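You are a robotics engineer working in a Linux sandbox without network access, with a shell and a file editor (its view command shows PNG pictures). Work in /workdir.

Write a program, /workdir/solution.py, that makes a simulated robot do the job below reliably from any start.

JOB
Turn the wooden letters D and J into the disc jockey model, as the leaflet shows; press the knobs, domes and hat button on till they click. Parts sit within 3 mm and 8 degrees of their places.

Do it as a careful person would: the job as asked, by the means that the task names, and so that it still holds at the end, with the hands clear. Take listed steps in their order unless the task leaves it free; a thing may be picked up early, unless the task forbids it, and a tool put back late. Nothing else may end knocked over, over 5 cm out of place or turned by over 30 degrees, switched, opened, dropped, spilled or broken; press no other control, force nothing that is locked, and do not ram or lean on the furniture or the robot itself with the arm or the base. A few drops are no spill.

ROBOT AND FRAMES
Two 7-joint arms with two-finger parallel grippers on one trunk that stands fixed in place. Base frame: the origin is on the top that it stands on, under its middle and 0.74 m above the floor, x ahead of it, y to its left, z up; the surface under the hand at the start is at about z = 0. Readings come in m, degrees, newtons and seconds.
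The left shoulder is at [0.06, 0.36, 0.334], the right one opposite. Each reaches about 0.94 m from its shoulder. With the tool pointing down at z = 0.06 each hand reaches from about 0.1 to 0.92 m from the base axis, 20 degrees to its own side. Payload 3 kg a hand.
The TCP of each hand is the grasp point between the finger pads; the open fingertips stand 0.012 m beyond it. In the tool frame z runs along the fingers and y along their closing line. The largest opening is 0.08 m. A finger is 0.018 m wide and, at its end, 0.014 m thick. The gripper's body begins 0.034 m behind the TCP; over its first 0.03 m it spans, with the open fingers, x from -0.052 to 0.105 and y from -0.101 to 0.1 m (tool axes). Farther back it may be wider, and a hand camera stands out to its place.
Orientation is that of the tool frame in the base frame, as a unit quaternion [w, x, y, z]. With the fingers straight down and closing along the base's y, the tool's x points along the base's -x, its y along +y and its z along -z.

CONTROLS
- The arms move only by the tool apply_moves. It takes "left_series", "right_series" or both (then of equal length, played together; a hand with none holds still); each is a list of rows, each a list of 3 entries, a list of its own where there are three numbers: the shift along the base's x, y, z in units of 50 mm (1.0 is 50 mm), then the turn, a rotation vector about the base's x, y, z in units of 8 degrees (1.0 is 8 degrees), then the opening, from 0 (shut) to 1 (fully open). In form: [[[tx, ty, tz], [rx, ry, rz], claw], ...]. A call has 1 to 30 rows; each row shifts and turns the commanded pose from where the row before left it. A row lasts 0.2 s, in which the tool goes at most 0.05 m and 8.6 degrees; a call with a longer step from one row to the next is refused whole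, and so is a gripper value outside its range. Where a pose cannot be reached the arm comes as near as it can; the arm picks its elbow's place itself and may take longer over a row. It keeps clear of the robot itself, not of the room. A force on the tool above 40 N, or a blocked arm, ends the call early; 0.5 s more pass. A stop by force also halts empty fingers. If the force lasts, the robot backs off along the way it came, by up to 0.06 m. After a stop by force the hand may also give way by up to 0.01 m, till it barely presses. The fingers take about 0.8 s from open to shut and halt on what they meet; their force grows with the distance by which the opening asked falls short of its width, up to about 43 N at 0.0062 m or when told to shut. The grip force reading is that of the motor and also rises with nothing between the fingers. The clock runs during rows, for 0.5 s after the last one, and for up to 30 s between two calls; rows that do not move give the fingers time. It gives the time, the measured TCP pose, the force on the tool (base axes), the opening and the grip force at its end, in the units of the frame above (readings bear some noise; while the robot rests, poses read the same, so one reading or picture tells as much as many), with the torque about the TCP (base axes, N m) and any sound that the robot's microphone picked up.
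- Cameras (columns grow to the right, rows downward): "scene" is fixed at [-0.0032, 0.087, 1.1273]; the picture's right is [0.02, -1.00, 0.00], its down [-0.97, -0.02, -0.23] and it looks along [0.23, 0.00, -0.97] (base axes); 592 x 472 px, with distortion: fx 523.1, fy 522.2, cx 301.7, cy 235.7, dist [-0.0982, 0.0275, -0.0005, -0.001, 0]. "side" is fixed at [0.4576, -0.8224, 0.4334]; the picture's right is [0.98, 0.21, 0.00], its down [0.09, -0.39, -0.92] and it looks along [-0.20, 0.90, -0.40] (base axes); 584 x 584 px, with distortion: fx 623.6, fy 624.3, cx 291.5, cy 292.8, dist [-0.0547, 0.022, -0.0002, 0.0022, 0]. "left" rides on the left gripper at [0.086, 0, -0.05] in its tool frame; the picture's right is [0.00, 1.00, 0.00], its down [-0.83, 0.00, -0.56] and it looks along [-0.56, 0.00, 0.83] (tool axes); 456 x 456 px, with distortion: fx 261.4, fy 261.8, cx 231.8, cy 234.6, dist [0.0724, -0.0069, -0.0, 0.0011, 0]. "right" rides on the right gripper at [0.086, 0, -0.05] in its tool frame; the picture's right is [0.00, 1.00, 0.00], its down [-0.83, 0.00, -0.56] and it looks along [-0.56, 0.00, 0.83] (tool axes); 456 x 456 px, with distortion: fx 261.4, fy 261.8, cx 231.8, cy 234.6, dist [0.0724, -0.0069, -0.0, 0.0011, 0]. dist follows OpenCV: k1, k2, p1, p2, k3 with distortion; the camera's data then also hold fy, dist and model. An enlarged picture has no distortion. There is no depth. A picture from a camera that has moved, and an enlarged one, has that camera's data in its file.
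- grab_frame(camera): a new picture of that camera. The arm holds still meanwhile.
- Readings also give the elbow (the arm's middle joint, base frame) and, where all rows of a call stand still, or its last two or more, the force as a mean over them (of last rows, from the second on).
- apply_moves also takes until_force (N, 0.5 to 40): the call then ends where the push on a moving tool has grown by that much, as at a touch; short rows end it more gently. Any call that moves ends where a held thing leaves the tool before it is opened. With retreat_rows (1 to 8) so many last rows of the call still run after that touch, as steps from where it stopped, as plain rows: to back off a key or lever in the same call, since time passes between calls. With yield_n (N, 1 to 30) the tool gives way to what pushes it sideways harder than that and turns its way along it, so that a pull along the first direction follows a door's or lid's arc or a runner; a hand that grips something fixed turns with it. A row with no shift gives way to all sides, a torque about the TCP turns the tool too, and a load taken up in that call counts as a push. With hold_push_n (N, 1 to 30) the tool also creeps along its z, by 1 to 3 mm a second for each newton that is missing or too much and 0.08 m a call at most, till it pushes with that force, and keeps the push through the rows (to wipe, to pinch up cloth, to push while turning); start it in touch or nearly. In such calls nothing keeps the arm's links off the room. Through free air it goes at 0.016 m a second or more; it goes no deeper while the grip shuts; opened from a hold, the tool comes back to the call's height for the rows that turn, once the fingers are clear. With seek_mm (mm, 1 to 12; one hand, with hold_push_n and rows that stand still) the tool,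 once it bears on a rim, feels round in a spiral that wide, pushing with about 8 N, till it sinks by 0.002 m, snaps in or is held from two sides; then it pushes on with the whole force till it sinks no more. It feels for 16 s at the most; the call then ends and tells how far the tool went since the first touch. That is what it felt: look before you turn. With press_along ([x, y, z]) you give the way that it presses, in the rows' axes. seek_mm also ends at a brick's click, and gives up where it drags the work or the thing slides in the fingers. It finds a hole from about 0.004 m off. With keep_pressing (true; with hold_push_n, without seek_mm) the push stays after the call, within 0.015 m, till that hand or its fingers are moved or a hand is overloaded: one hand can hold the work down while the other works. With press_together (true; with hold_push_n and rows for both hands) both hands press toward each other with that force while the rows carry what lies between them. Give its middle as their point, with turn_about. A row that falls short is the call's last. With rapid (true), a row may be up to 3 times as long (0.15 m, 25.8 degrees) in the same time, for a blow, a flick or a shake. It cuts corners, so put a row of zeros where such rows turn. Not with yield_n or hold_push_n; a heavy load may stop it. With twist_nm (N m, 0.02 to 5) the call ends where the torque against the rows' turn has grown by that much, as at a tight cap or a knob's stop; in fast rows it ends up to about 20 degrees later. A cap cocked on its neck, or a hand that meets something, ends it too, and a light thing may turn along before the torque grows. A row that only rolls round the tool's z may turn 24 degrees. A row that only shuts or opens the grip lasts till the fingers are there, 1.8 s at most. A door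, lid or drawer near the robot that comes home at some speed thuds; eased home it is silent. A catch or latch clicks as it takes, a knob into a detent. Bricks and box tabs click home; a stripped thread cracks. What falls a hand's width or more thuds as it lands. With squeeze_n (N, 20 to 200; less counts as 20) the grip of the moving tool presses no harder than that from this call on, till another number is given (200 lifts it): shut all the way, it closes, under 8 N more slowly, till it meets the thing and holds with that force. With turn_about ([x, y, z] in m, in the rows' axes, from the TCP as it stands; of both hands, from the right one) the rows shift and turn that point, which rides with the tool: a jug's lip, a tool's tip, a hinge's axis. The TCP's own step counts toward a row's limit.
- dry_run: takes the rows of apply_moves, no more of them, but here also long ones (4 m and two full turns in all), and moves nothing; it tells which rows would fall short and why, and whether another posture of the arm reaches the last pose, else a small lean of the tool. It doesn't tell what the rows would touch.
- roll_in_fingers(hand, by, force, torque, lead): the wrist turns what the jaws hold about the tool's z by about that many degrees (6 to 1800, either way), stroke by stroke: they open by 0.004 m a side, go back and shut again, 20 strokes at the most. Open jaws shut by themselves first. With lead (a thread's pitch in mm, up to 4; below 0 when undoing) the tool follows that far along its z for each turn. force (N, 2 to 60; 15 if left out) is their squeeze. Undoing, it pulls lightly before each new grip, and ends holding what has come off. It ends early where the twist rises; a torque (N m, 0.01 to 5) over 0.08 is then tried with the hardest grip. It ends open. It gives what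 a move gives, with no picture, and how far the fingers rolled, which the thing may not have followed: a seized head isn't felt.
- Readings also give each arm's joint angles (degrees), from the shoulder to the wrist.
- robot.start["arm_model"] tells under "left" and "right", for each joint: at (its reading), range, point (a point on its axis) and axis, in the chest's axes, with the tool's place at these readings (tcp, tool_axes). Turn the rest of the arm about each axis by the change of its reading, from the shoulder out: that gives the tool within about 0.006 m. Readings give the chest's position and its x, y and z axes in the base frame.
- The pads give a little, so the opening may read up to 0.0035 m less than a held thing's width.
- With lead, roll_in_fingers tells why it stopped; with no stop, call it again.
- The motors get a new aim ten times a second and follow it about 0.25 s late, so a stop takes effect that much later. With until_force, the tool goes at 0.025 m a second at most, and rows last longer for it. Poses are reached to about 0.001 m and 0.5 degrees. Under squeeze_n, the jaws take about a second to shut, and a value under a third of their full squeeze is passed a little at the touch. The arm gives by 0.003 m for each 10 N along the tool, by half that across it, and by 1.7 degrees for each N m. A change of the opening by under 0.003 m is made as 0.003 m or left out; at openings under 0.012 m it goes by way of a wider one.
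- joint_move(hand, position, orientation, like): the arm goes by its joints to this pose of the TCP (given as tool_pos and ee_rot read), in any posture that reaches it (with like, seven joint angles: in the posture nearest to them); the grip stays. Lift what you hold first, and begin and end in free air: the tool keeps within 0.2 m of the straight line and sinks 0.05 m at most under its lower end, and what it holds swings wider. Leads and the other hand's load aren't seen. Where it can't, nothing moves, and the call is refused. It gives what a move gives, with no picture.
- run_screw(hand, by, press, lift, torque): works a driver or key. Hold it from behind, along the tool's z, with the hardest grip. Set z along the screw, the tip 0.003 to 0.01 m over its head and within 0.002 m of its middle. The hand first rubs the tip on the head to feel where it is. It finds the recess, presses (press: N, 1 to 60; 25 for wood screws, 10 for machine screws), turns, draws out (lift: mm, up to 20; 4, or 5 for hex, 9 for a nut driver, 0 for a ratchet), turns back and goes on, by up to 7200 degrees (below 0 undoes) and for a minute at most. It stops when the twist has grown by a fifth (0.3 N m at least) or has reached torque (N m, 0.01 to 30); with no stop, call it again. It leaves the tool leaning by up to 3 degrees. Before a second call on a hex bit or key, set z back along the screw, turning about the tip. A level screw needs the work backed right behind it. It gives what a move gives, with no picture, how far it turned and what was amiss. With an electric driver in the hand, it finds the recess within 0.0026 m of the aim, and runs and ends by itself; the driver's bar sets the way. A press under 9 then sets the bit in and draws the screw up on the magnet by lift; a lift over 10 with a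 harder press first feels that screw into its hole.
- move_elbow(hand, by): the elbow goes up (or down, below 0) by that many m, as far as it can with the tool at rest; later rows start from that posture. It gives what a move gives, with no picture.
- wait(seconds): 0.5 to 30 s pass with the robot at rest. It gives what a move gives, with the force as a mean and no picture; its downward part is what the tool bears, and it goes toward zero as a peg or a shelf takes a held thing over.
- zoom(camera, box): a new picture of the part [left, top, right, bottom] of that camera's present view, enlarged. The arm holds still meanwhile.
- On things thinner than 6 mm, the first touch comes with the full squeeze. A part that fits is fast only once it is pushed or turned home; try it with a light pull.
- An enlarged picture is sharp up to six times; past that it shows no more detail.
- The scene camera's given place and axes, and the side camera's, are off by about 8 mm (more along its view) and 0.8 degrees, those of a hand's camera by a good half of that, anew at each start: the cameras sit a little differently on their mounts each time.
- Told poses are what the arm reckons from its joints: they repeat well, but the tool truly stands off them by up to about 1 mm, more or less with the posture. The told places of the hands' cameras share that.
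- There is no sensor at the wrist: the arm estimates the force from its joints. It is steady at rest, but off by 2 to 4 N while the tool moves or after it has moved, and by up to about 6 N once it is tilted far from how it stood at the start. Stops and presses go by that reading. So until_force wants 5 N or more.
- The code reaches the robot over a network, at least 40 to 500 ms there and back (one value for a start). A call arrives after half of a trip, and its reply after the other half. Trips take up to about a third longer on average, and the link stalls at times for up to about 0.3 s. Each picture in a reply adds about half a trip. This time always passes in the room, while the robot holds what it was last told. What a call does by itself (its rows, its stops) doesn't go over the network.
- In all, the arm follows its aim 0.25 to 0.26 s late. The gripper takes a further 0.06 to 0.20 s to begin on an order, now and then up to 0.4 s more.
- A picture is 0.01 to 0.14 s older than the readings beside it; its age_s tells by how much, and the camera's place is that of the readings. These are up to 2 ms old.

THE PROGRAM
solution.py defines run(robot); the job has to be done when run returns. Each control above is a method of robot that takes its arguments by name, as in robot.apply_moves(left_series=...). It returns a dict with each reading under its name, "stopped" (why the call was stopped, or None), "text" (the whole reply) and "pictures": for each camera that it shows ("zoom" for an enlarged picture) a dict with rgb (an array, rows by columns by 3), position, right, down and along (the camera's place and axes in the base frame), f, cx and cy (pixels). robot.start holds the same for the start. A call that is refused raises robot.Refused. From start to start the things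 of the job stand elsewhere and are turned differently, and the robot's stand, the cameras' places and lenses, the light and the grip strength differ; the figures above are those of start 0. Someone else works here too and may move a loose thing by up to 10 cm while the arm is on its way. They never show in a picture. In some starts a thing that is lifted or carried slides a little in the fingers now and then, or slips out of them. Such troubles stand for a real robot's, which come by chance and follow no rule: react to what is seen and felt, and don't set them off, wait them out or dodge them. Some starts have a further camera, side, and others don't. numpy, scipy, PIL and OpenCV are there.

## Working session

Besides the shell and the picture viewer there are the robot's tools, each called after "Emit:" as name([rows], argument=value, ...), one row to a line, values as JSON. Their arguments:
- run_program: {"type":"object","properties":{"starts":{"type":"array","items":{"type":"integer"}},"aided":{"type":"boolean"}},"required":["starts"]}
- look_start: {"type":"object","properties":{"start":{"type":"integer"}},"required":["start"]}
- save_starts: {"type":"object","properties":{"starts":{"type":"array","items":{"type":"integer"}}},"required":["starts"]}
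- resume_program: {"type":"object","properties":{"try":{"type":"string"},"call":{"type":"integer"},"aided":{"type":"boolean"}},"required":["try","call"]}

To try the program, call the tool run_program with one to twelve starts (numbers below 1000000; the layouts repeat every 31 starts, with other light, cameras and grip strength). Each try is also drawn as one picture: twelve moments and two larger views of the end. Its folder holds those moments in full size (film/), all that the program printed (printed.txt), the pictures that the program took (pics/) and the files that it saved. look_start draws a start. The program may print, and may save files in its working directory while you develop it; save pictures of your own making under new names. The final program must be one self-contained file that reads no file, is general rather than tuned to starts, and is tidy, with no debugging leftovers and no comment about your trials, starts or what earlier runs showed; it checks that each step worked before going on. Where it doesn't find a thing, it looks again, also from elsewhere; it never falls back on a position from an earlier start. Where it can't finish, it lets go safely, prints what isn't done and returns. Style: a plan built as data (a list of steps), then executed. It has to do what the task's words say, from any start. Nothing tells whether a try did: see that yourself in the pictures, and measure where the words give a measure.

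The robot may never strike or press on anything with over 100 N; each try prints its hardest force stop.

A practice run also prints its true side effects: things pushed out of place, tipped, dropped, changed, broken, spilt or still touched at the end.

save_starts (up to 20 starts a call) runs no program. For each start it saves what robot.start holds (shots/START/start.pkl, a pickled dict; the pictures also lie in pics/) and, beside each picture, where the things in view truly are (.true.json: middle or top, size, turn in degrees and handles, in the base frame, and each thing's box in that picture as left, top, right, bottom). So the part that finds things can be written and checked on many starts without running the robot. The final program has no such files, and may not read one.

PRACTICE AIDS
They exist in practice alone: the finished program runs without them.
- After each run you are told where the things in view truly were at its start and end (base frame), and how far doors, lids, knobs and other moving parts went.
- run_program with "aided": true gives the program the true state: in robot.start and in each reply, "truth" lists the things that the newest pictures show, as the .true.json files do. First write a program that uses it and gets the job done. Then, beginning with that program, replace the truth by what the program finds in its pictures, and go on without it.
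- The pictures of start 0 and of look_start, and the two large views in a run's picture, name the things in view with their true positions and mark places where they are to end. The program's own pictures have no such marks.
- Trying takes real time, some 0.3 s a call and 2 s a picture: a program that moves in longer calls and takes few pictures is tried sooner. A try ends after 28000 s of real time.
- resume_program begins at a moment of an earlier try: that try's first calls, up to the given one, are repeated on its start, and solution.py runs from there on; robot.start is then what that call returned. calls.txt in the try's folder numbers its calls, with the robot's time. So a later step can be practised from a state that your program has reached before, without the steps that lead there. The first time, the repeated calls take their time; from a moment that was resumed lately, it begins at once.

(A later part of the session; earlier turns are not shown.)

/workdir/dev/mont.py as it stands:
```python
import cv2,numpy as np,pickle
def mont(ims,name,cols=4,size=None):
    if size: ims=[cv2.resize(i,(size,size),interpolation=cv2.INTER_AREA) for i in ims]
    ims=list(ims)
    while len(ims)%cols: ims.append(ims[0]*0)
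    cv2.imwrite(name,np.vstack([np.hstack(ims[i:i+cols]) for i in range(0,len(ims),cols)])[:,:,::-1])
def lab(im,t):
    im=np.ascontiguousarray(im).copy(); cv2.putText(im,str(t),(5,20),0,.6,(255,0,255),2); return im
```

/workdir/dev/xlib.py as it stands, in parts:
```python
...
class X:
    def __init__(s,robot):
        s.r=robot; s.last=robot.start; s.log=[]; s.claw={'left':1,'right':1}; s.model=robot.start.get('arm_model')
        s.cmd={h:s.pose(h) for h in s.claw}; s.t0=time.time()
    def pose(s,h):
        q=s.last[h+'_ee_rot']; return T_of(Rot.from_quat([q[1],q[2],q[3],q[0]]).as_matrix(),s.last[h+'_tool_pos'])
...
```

View /workdir/tmp/a.png

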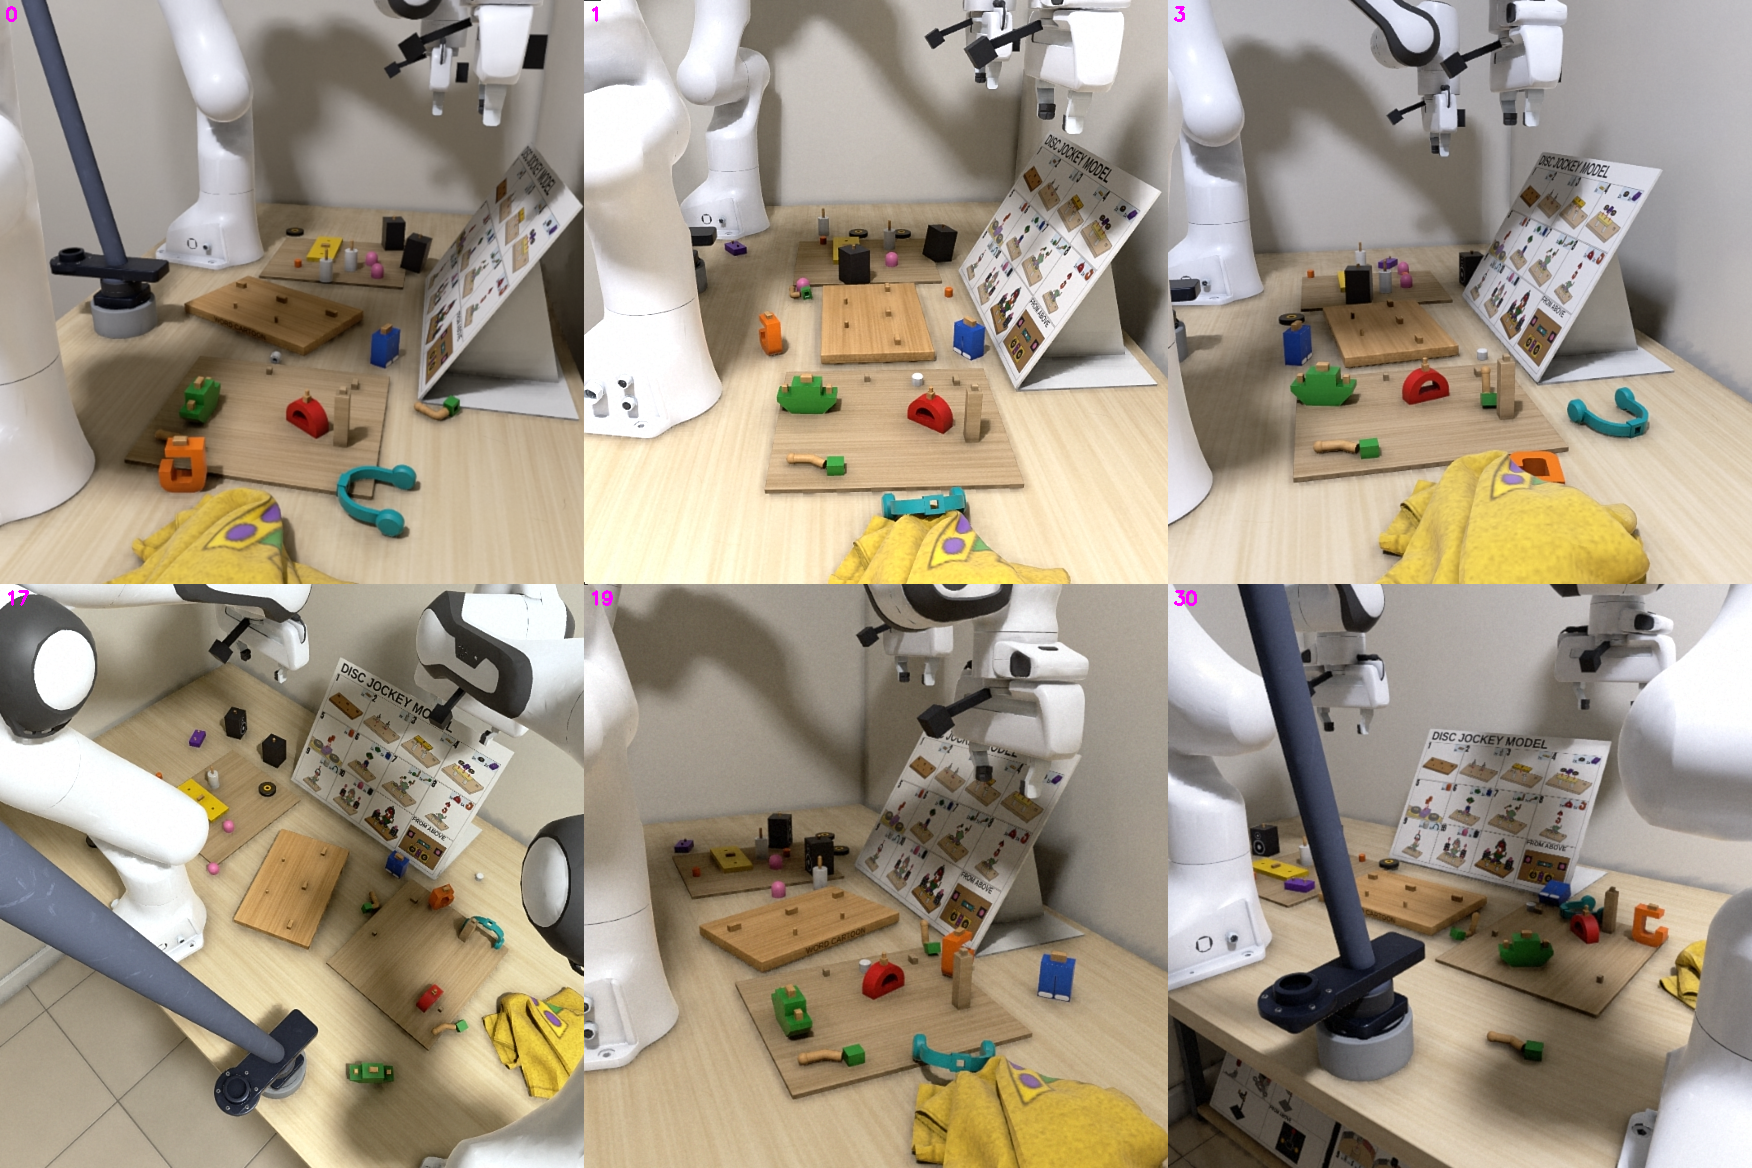

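View /workdir/tmp/m16.png

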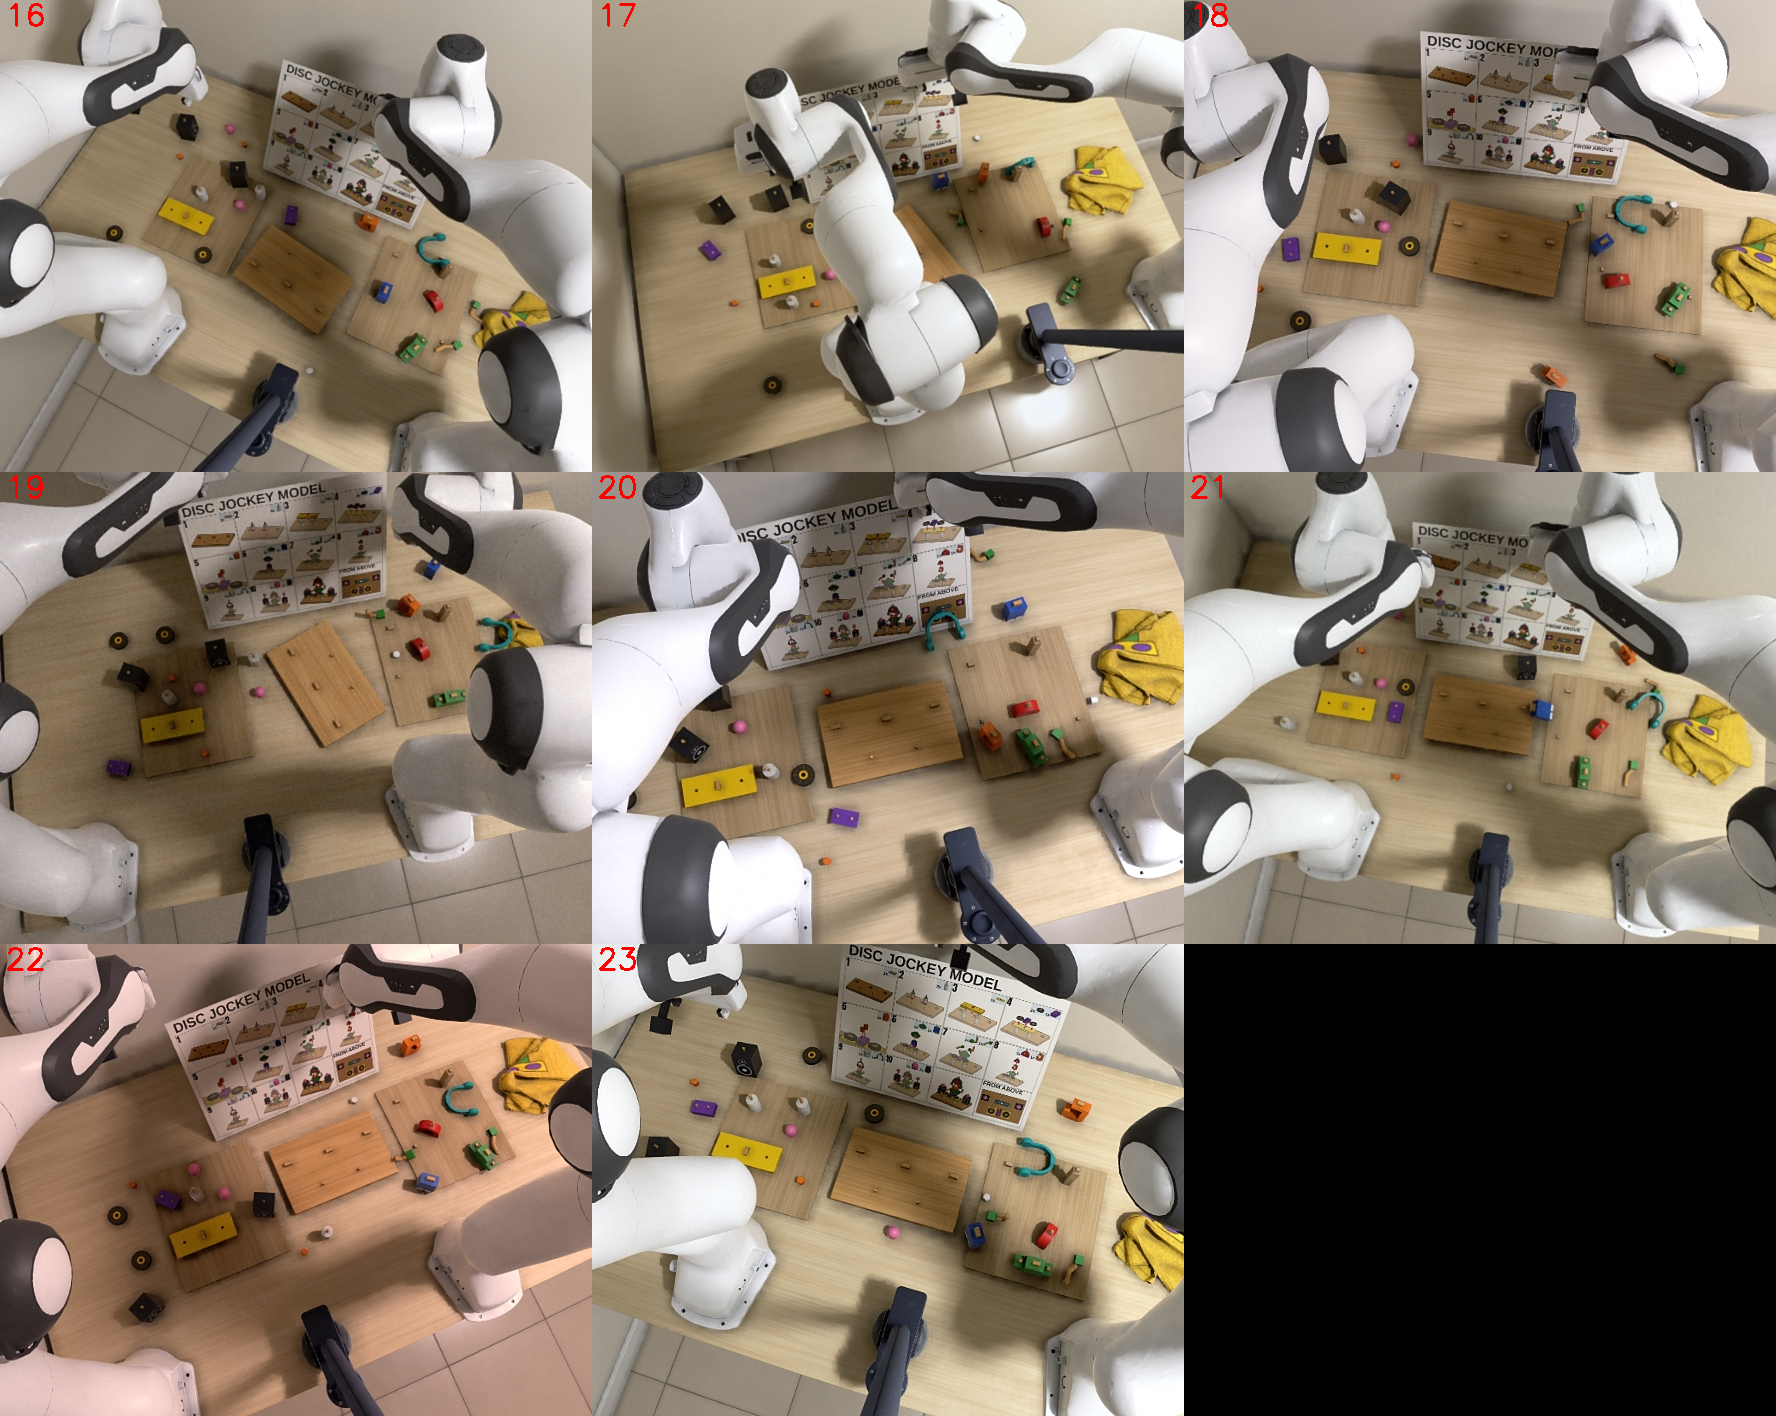

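```bash
cd /workdir; mkdir -p src; cat > src/10_geometry.py <<'E'
import itertools
from dataclasses import dataclass, field

import cv2
import numpy as np
from scipy import ndimage
from scipy.spatial import ConvexHull, cKDTree
from scipy.spatial.transform import Rotation

MM = 0.001
DEG = np.pi / 180
UP = np.array([0.0, 0.0, 1.0])


# ----------------------------------------------------------------------------
# Frames
# ----------------------------------------------------------------------------

def frame(rot=None, pos=None):
    """A 4 x 4 pose (or a stack of them) from a rotation and a position."""
    rot = np.eye(3) if rot is None else np.asarray(rot, float)
    pos = np.zeros(3) if pos is None else np.asarray(pos, float)
    out = np.zeros(np.broadcast_shapes(rot.shape[:-2], pos.shape[:-1]) + (4, 4))
    out[..., :3, :3], out[..., :3, 3], out[..., 3, 3] = rot, pos, 1
    return out


def turn(axis, angle):
    """Rotation matrices about the x (0), y (1) or z (2) axis."""
    angle = np.asarray(angle, float)
    i, j = (axis + 1) % 3, (axis + 2) % 3
    out = np.zeros(angle.shape + (3, 3))
    out[..., axis, axis] = 1
    out[..., i, i] = out[..., j, j] = np.cos(angle)
    out[..., j, i] = np.sin(angle)
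    out[..., i, j] = -out[..., j, i]
    return out


def inverse(pose):
    rot = np.swapaxes(pose[..., :3, :3], -1, -2)
    return frame(rot, -(rot @ pose[..., :3, 3:])[..., 0])


def carry(pose, points):
    """Points taken through a pose, or through each of a stack of poses."""
    points = np.asarray(points, float)
    if points.ndim == 1:
        return pose[..., :3, :3] @ points + pose[..., :3, 3]
    return points @ np.swapaxes(pose[..., :3, :3], -1, -2) + pose[..., None, :3, 3]


def shifted(pose, by):
    return frame(pos=by) @ pose


def rot_of(vector):
    return Rotation.from_rotvec(vector).as_matrix()


def vector_of(rot):
    return Rotation.from_matrix(rot).as_rotvec()


def norm(v):
    return np.linalg.norm(v, axis=-1)


def unit(v):
    v = np.asarray(v, float)
    return v / np.maximum(norm(v), 1e-12)[..., None]


def angle_between(a, b):
    return np.arccos(np.clip(np.sum(unit(a) * unit(b), -1), -1, 1))


def rot_onto(a, b):
    """The least rotation that takes direction a to direction b."""
    axis = np.cross(unit(a), unit(b))
    if norm(axis) < 1e-9:
        axis = np.cross(a, [0.6, 0.8, 0.0] if abs(unit(a)[2]) > 0.5 else UP)
    return rot_of(unit(axis) * angle_between(a, b))


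def gap(a, b):
    """Distance and angle between two poses."""
    cosine = (np.sum(a[..., :3, :3] * b[..., :3, :3], (-1, -2)) - 1) / 2
    return norm(a[..., :3, 3] - b[..., :3, 3]), np.arccos(np.clip(cosine, -1, 1))


def between(a, b, share):
    rot = rot_of(vector_of(b[:3, :3] @ a[:3, :3].T) * share) @ a[:3, :3]
    return frame(rot, a[:3, 3] + share * (b[:3, 3] - a[:3, 3]))


def box_distance(points, low, high):
    """Signed distance from points to a box that lies along the axes."""
    out = np.maximum(low - points, points - high)
    return norm(np.maximum(out, 0)) + np.minimum(out.max(-1), 0)

E
cat > src/30_arm.py <<'E'

# ----------------------------------------------------------------------------
# Kinematics and the robot's own shape
# ----------------------------------------------------------------------------

UPPER_ARM, FOREARM, ELBOW_OFFSET, WRIST_OFFSET, TOOL_LENGTH = 0.316, 0.384, 0.0825, 0.088, 0.207
LINKS = [frame(turn(0, twist * DEG), turn(0, twist * DEG) @ [a, 0, d]) for a, d, twist in (
    (0, 0, 0), (0, 0, -90), (0, UPPER_ARM, 90), (ELBOW_OFFSET, 0, 90),
    (-ELBOW_OFFSET, FOREARM, -90), (0, 0, 90), (WRIST_OFFSET, 0, 90))]
TOOL = frame(turn(2, np.pi), [0, 0, TOOL_LENGTH])
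CAMERA_MOUNT = frame(turn(1, -34.23 * DEG) @ turn(2, 90 * DEG), [0.0863, 0, -0.0507])

# Balls (link, x, y, z, radius) that cover an arm; link 0 is its foot and link 8 the tool.
BALLS = np.array([
    (0, 0, 0, -0.29, 0.078), (0, -0.075, 0, -0.29, 0.08), (0, 0, 0, -0.21, 0.064),
    (1, 0, 0, -0.16, 0.06), (1, 0, -0.02, -0.1, 0.062), (1, 0, -0.04, -0.04, 0.062), (1, 0, -0.075, 0, 0.06),
    (2, 0, 0, 0.025, 0.06), (2, 0, 0, 0.075, 0.06), (2, 0, -0.06, 0.035, 0.06), (2, 0, -0.115, 0.01, 0.06),
    (2, 0, -0.17, 0, 0.06), (3, 0, 0, -0.1, 0.06), (3, 0.03, 0.015, -0.05, 0.06), (3, 0.08, 0.02, 0, 0.056),
    (3, 0.08, 0.062, 0, 0.056), (4, 0, 0, 0.02, 0.056), (4, 0, 0, 0.062, 0.056), (4, -0.05, 0.045, 0.02, 0.06),
    (4, -0.082, 0.095, 0, 0.06), (5, 0, 0, -0.225, 0.06), (5, 0, 0.03, -0.185, 0.052), (5, 0, 0.07, -0.14, 0.037),
    (5, 0, 0.085, -0.1, 0.035), (5, 0, 0.09, -0.055, 0.038), (5, 0, 0.08, 0, 0.053), (5, 0, 0.035, 0, 0.053),
    (6, 0, 0, 0.005, 0.053), (6, 0.045, 0.01, 0, 0.05), (6, 0.088, 0.04, 0, 0.05), (6, 0.088, -0.01, 0, 0.05),
    (8, 0, 0, -0.13, 0.05), (8, 0.058, 0, -0.122, 0.032), (8, 0, -0.058, -0.122, 0.032)]
    + [(8, 0, y, -0.08, 0.035) for y in (-0.075, -0.038, 0, 0.038, 0.075)]
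    + [(8, 0, y, -0.052, 0.026) for y in (-0.084, -0.056, -0.028, 0, 0.028, 0.056, 0.084)]
    + [(8, 0.086, 0, -0.053, 0.022), (8, 0.05, 0, -0.07, 0.016)])
BALL_LINK, BALL_RADIUS = BALLS[:, 0].astype(int), BALLS[:, 4]
ON_HAND = (BALL_LINK == 8) & (BALLS[:, 3] > -0.1)
SELF_PAIRS = np.nonzero(((BALL_LINK[:, None] <= 2) & (BALL_LINK >= 5)) | ((BALL_LINK[:, None] <= 4) & (BALL_LINK == 8))
                        | ((BALL_LINK[:, None] == 5) & (BALLS[:, None, 3] < -0.09) & ON_HAND))


class Chain:
    """One seven-joint arm: poses from joint angles, and joint angles from poses."""

    def __init__(self, side, start):
        model = start['arm_model'][side]
        mirror = -1 if side == 'left' else 1
        self.signs = np.array([mirror, 1, mirror, -1, mirror, -1, mirror]) * DEG
        self.zero = np.array([0, 0, 0, 0, 0, np.pi, 0])
        ends = np.array([self.from_reading(end) for end in np.transpose(model['range'])])
        self.low, self.high = ends.min(0), ends.max(0)
        self.shoulder = np.array(start['chest position']) + model['point'][0]
        self.rest = np.array([0, -0.3, 0, -2.0, 0, 1.7, 0])

    def from_reading(self, degrees):
        return np.asarray(degrees) * self.signs + self.zero

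    def to_reading(self, q):
        return ((q - self.zero) / self.signs).tolist()

    def links(self, q):
        """Frames of the foot, the seven links and the tool, stacked on the third axis from the end."""
        q = np.asarray(q)
        out = [np.broadcast_to(frame(pos=self.shoulder), q.shape[:-1] + (4, 4))]
        for i, link in enumerate(LINKS):
            out.append(out[-1] @ link @ frame(turn(2, q[..., i])))
        return np.stack(out + [out[-1] @ TOOL], -3)

    def tool(self, q):
        return self.links(q)[..., 8, :, :]

    @staticmethod
    def balls(links):
        own = links[..., BALL_LINK, :3, :]
        return np.einsum('...ij,...j->...i', own[..., :3], BALLS[:, 1:4]) + own[..., 3]

    def margin(self, q):
        return np.minimum(q - self.low, self.high - q).min(-1)

    def awkwardness(self, q):
        """Small for a posture with the elbow up and every joint well inside its range."""
        room = np.minimum(q - self.low, self.high - q)
        weights = np.array([0.04, 0.05, 0.3, 0.02, 0.15, 0.03, 0.02])
        stretched = np.maximum(q[..., 3] + 0.9, 0)
        return ((q - self.rest) ** 2 @ weights + 6 * np.sum(np.maximum(0.3 - room, 0) ** 2, -1)
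                + 6 * stretched ** 2)

    def solve(self, poses, samples=48):
        """All postures for each pose, with the last joint sampled: (poses, postures, 7) and their validity."""
        q7 = np.linspace(self.low[6], self.high[6], samples + 2)[1:-1]
        flange = (poses @ inverse(TOOL))[:, None]
        rot6 = flange[..., :3, :3] @ turn(2, -q7) @ LINKS[6][:3, :3].T
        to_shoulder = self.shoulder - flange[..., :3, 3] + WRIST_OFFSET * rot6[..., 0]
        vx, vy, vz = np.einsum('...ji,...j->i...', rot6, to_shoulder)
        a, upper, fore = ELBOW_OFFSET, UPPER_ARM, FOREARM
        along, across = upper * fore - a * a, a * (upper + fore)
        bend = (norm(to_shoulder) ** 2 - 2 * a * a - upper ** 2 - fore ** 2) / (2 * np.hypot(along, across))
        q4 = -np.arctan2(across, along) - np.arccos(np.clip(bend, -1, 1))
        ux = a - a * np.cos(q4) - upper * np.sin(q4)
        swing = (a * np.sin(q4) - upper * np.cos(q4) - fore) / np.maximum(np.hypot(vx, vy), 1e-9)
        found = []
        for branch in (1, -1):
            q6 = (np.arctan2(vx, vy) + branch * np.arccos(np.clip(swing, -1, 1)) + 1) % (2 * np.pi) - 1
            q5 = np.arctan2(vz * np.sign(ux), (np.cos(q6) * vx - np.sin(q6) * vy) * np.sign(ux))
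            rot3 = rot6
            for link, angle in ((5, q6), (4, q5), (3, q4)):
                rot3 = rot3 @ turn(2, -angle) @ LINKS[link][:3, :3].T
            for flip in (1, -1):
                found.append(np.stack([
                    np.arctan2(flip * rot3[..., 1, 2], flip * rot3[..., 0, 2]),
                    flip * np.arccos(np.clip(rot3[..., 2, 2], -1, 1)),
                    np.arctan2(flip * rot3[..., 2, 1], -flip * rot3[..., 2, 0]),
                    q4, q5, q6, np.broadcast_to(q7, q4.shape)], -1))
        q = np.concatenate(found, 1)
        return q, np.tile((np.abs(bend) < 1) & (np.abs(swing) < 1), 4) & (self.margin(q) > 1.5 * DEG)

    def follow(self, q, pose):
        """The postures reached from q by the least joint motion to nearby poses, and whether they get there."""
        q = np.array(q)
        for _ in range(6):
            links = self.links(q)
            tool, axes = links[:, 8], links[:, 1:8, :3, 2]
            jacobian = np.concatenate([np.cross(axes, tool[:, None, :3, 3] - links[:, 1:8, :3, 3]), axes * 0.3], -1)
            miss = np.concatenate([pose[..., :3, 3] - tool[:, :3, 3],
                                   0.3 * vector_of(pose[..., :3, :3] @ np.swapaxes(tool[:, :3, :3], 1, 2))], -1)
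            square = np.swapaxes(jacobian, 1, 2) @ jacobian + 1e-5 * np.eye(6)
            q += np.clip((jacobian @ np.linalg.solve(square, miss[..., None]))[..., 0], -0.4, 0.4)
        return q, (norm(miss) < 1 * MM) & (self.margin(q) > 1 * DEG)

E
cat > dev/load.py <<'E'
import glob,os,pickle,sys
_d=os.path.dirname(os.path.abspath(__file__))
for _f in sorted(glob.glob(_d+'/../src/[1-9]*.py')): exec(compile(open(_f).read(),_f,'exec'))
from mont import *
def start(s): return pickle.load(open(f'{_d}/../shots/{s}/start.pkl','rb'))
def proj(pic,P):
    C=np.array([pic['right'],pic['down'],pic['along']]); X=(np.asarray(P,float)-pic['position'])@C.T
    u=X[...,:2]/X[...,2:]
    if 'dist' in pic:
        k=pic['dist'];r=(u**2).sum(-1,keepdims=True);u=u*(1+k[0]*r+k[1]*r*r)
    return u*[pic['f'],pic.get('fy',pic['f'])]+[pic['cx'],pic['cy']],X[...,2]
def ray(pic,uv):
    u0=(np.asarray(uv,float)-[pic['cx'],pic['cy']])/[pic['f'],pic.get('fy',pic['f'])];u=u0
    if 'dist' in pic:
        k=pic['dist']
        for i in range(10): r=(u**2).sum(-1,keepdims=True);u=u0/(1+k[0]*r+k[1]*r*r)
    return u[...,:1]*pic['right']+u[...,1:]*pic['down']+pic['along']
E
cd dev; python3 - <<'E'
from load import *
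import time
p=start(0)
for h in ('left','right'):
    c=Chain(h,p); q=c.from_reading(p[h+'_joint angles']); T=c.tool(q); print(T[:3,3],p[h+'_tool_pos'])
    t=time.time();Q,ok=c.solve(np.array([T]*200));print(time.time()-t,ok[0].sum(),max(gap(c.tool(Q[0][ok[0]]),T)[0]),max(gap(c.tool(Q[0][ok[0]]),T)[1]))
    print(np.round(c.to_reading(Q[0][ok[0]][np.argmin(c.awkwardness(Q[0][ok[0]]))]),1))
    print((T@CAMERA_MOUNT).round(3))
c=Chain('left',p)
for r in ([-72.7,-94.9,62.2,173.5,63.5,100.2,-145.0],[-68.9,-88.2,59.4,174.3,60.5,93.5,-142.7],[-45.6,-72.2,42.3,173.8,41.1,76.8,-41.3],[-47.6, -35.5, 30.1, 165.8, 27.6, 57.5, -161.1],p['left_joint angles']):
    B=c.balls(c.links(c.from_reading(r)));i,j=SELF_PAIRS;d=norm(B[i]-B[j])-BALL_RADIUS[i]-BALL_RADIUS[j];k=d.argmin();print(d[k],BALLS[i[k]],BALLS[j[k]])
ims=[]
POLE=[(-.02,0,.045,.06),(.02,0,.1,.03),(-.08,0,.1,.03),(-.02,0,.1,.03),(-.05,0,.3,.025),(-.08,0,.5,.025),(-.11,0,.7,.025)]
for s,cam in ((19,'side'),(30,'side'),(3,'scene'),(15,'scene'),(0,'side'),(17,'side')):
    p=start(s);pic=p['pictures'][cam];im=pic['rgb'].copy()
    L=[(b[:3],b[3]) for b in POLE]
    for h in ('left','right'):
        c=Chain(h,p);L+=list(zip(c.balls(c.links(c.from_reading(p[h+'_joint angles']))),BALL_RADIUS))
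    for b,r in L:
        u,z=proj(pic,b)
        if z>.1 and abs(u).max()<2000: cv2.circle(im,tuple(u.astype(int)),int(pic['f']*r/z),(255,0,0),1)
    ims.append(cv2.copyMakeBorder(im,0,592-im.shape[0],0,592-im.shape[1],0))
mont(ims,'../tmp/a.png',3)
E
```

```text
[0.46060114 0.48927182 0.29732091] [0.4604, 0.4894, 0.297]
0.023459434509277344 29 4.742874840267547e-16 2.1073424255447017e-08
[ -8.4 -19.9  -9.2 145.   -3.8  54.6 -14.9]
[[-0.     0.826  0.564  0.374]
 [ 1.     0.     0.     0.489]
 [ 0.     0.564 -0.826  0.348]
 [ 0.     0.     0.     1.   ]]
[ 0.51626096 -0.03948554  0.3508219 ] [0.5163, -0.0395, 0.3512]
0.01888108253479004 28 5.103272251504558e-16 2.1073424255447017e-08
[-42.5   4.5  79.1 114.6  -4.9  64.7  38.7]
[[-0.     0.827  0.563  0.43 ]
 [ 1.     0.    -0.    -0.039]
 [-0.001  0.563 -0.827  0.401]
 [ 0.     0.     0.     1.   ]]
-0.004073592223836721 [ 1.     0.    -0.075  0.     0.06 ] [ 5.     0.     0.09  -0.055  0.038]
0.0016255973633977003 [ 1.     0.    -0.075  0.     0.06 ] [ 5.     0.     0.09  -0.055  0.038]
0.04930338792753957 [ 1.     0.    -0.075  0.     0.06 ] [ 8.     0.086  0.    -0.053  0.022]
0.08184588258091069 [ 2.    0.   -0.17  0.    0.06] [ 5.     0.     0.    -0.225  0.06 ]
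0.12938694883654397 [ 2.    0.   -0.17  0.    0.06] [ 5.     0.     0.    -0.225  0.06 ]
```

View /workdir/tmp/a.png

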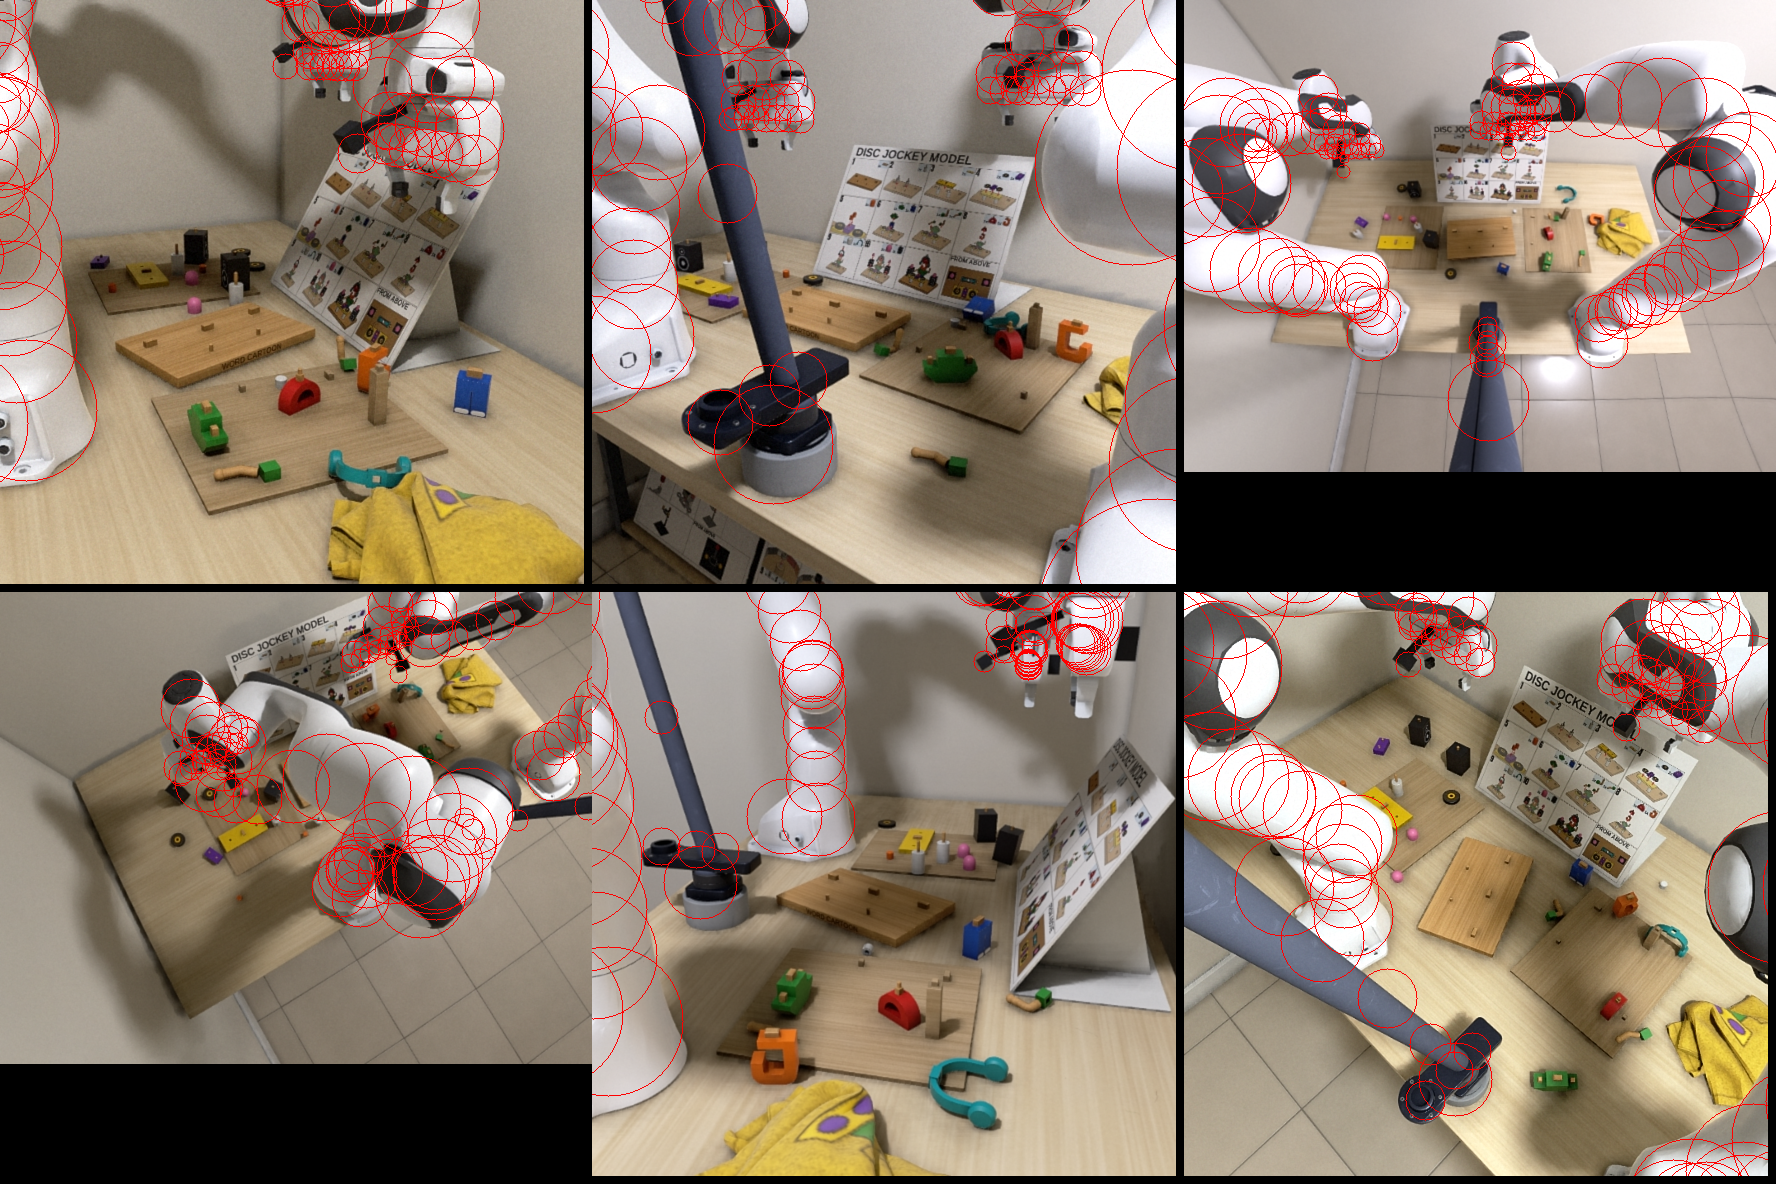

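```bash
cd /workdir/dev; cat >> load.py <<'E'
def tri(obs):
    A=np.zeros((3,3));b=np.zeros(3)
    for pic,uv in obs:
        d=unit(ray(pic,uv));M=np.eye(3)-np.outer(d,d);A+=M;b+=M@pic['position']
    P=np.linalg.solve(A,b);return P.round(4),[float(norm(proj(pic,P)[0]-uv).round(1)) for pic,uv in obs]
def onz(pic,uv,z=0):
    d=ray(pic,uv);return (pic['position']+d*((z-pic['position'][2])/d[...,2:])).round(4)
def ortho(pic,z=0,res=.002,x=(.85,-.2),y=(1.0,-.9)):
    X,Y=np.meshgrid(np.arange(x[0],x[1],-res),np.arange(y[0],y[1],-res),indexing='ij')
    u,d=proj(pic,np.stack([X,Y,X*0+z],-1));u[d<0]=-9
    return cv2.remap(pic['rgb'],u[...,0].astype('f4'),u[...,1].astype('f4'),cv2.INTER_LINEAR)
E
python3 - <<'E'
from load import *
p=start(0)['pictures']
print('leaflet BL',onz(p['scene'],[219,155]),'BR',onz(p['scene'],[405,156]),onz(p['side'],[418,398]))
print('TL',tri([(p['scene'],[205,30]),(p['side'],[529,146])]))
print('TR',tri([(p['right'],[120,332]),(p['side'],[583,202])]))
print('foot',onz(p['side'],[577,418]),onz(p['left'],[113,257]))
ims=[]
for s in (0,3,15,17,19,30):
    im=ortho(start(s)['pictures']['scene'],res=.0025)
    for x in np.arange(-.1,.81,.1): r=int((.85-x)/.0025);im[r,::4]=(255,0,0);cv2.putText(im,'%.1f'%x,(0,r),0,.4,(0,0,255))
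    for y in np.arange(-.8,.91,.1): c=int((1-y)/.0025);im[::4,c]=(255,0,0);cv2.putText(im,'%.1f'%y,(c-10,10),0,.35,(0,0,255))
    ims.append(im)
mont(ims,'../tmp/a.png',2)
E
```

```text
leaflet BL [0.4582 0.2867 0.    ] BR [ 0.4636 -0.144   0.    ] [ 0.4708 -0.1378  0.    ]
TL (array([0.6217, 0.2872, 0.2462]), [0.5, 0.6])
TR (array([ 0.6233, -0.1339,  0.2623]), [1.0, 0.7])
foot [ 0.6606 -0.1428  0.    ] [0.6572 0.2906 0.    ]
```

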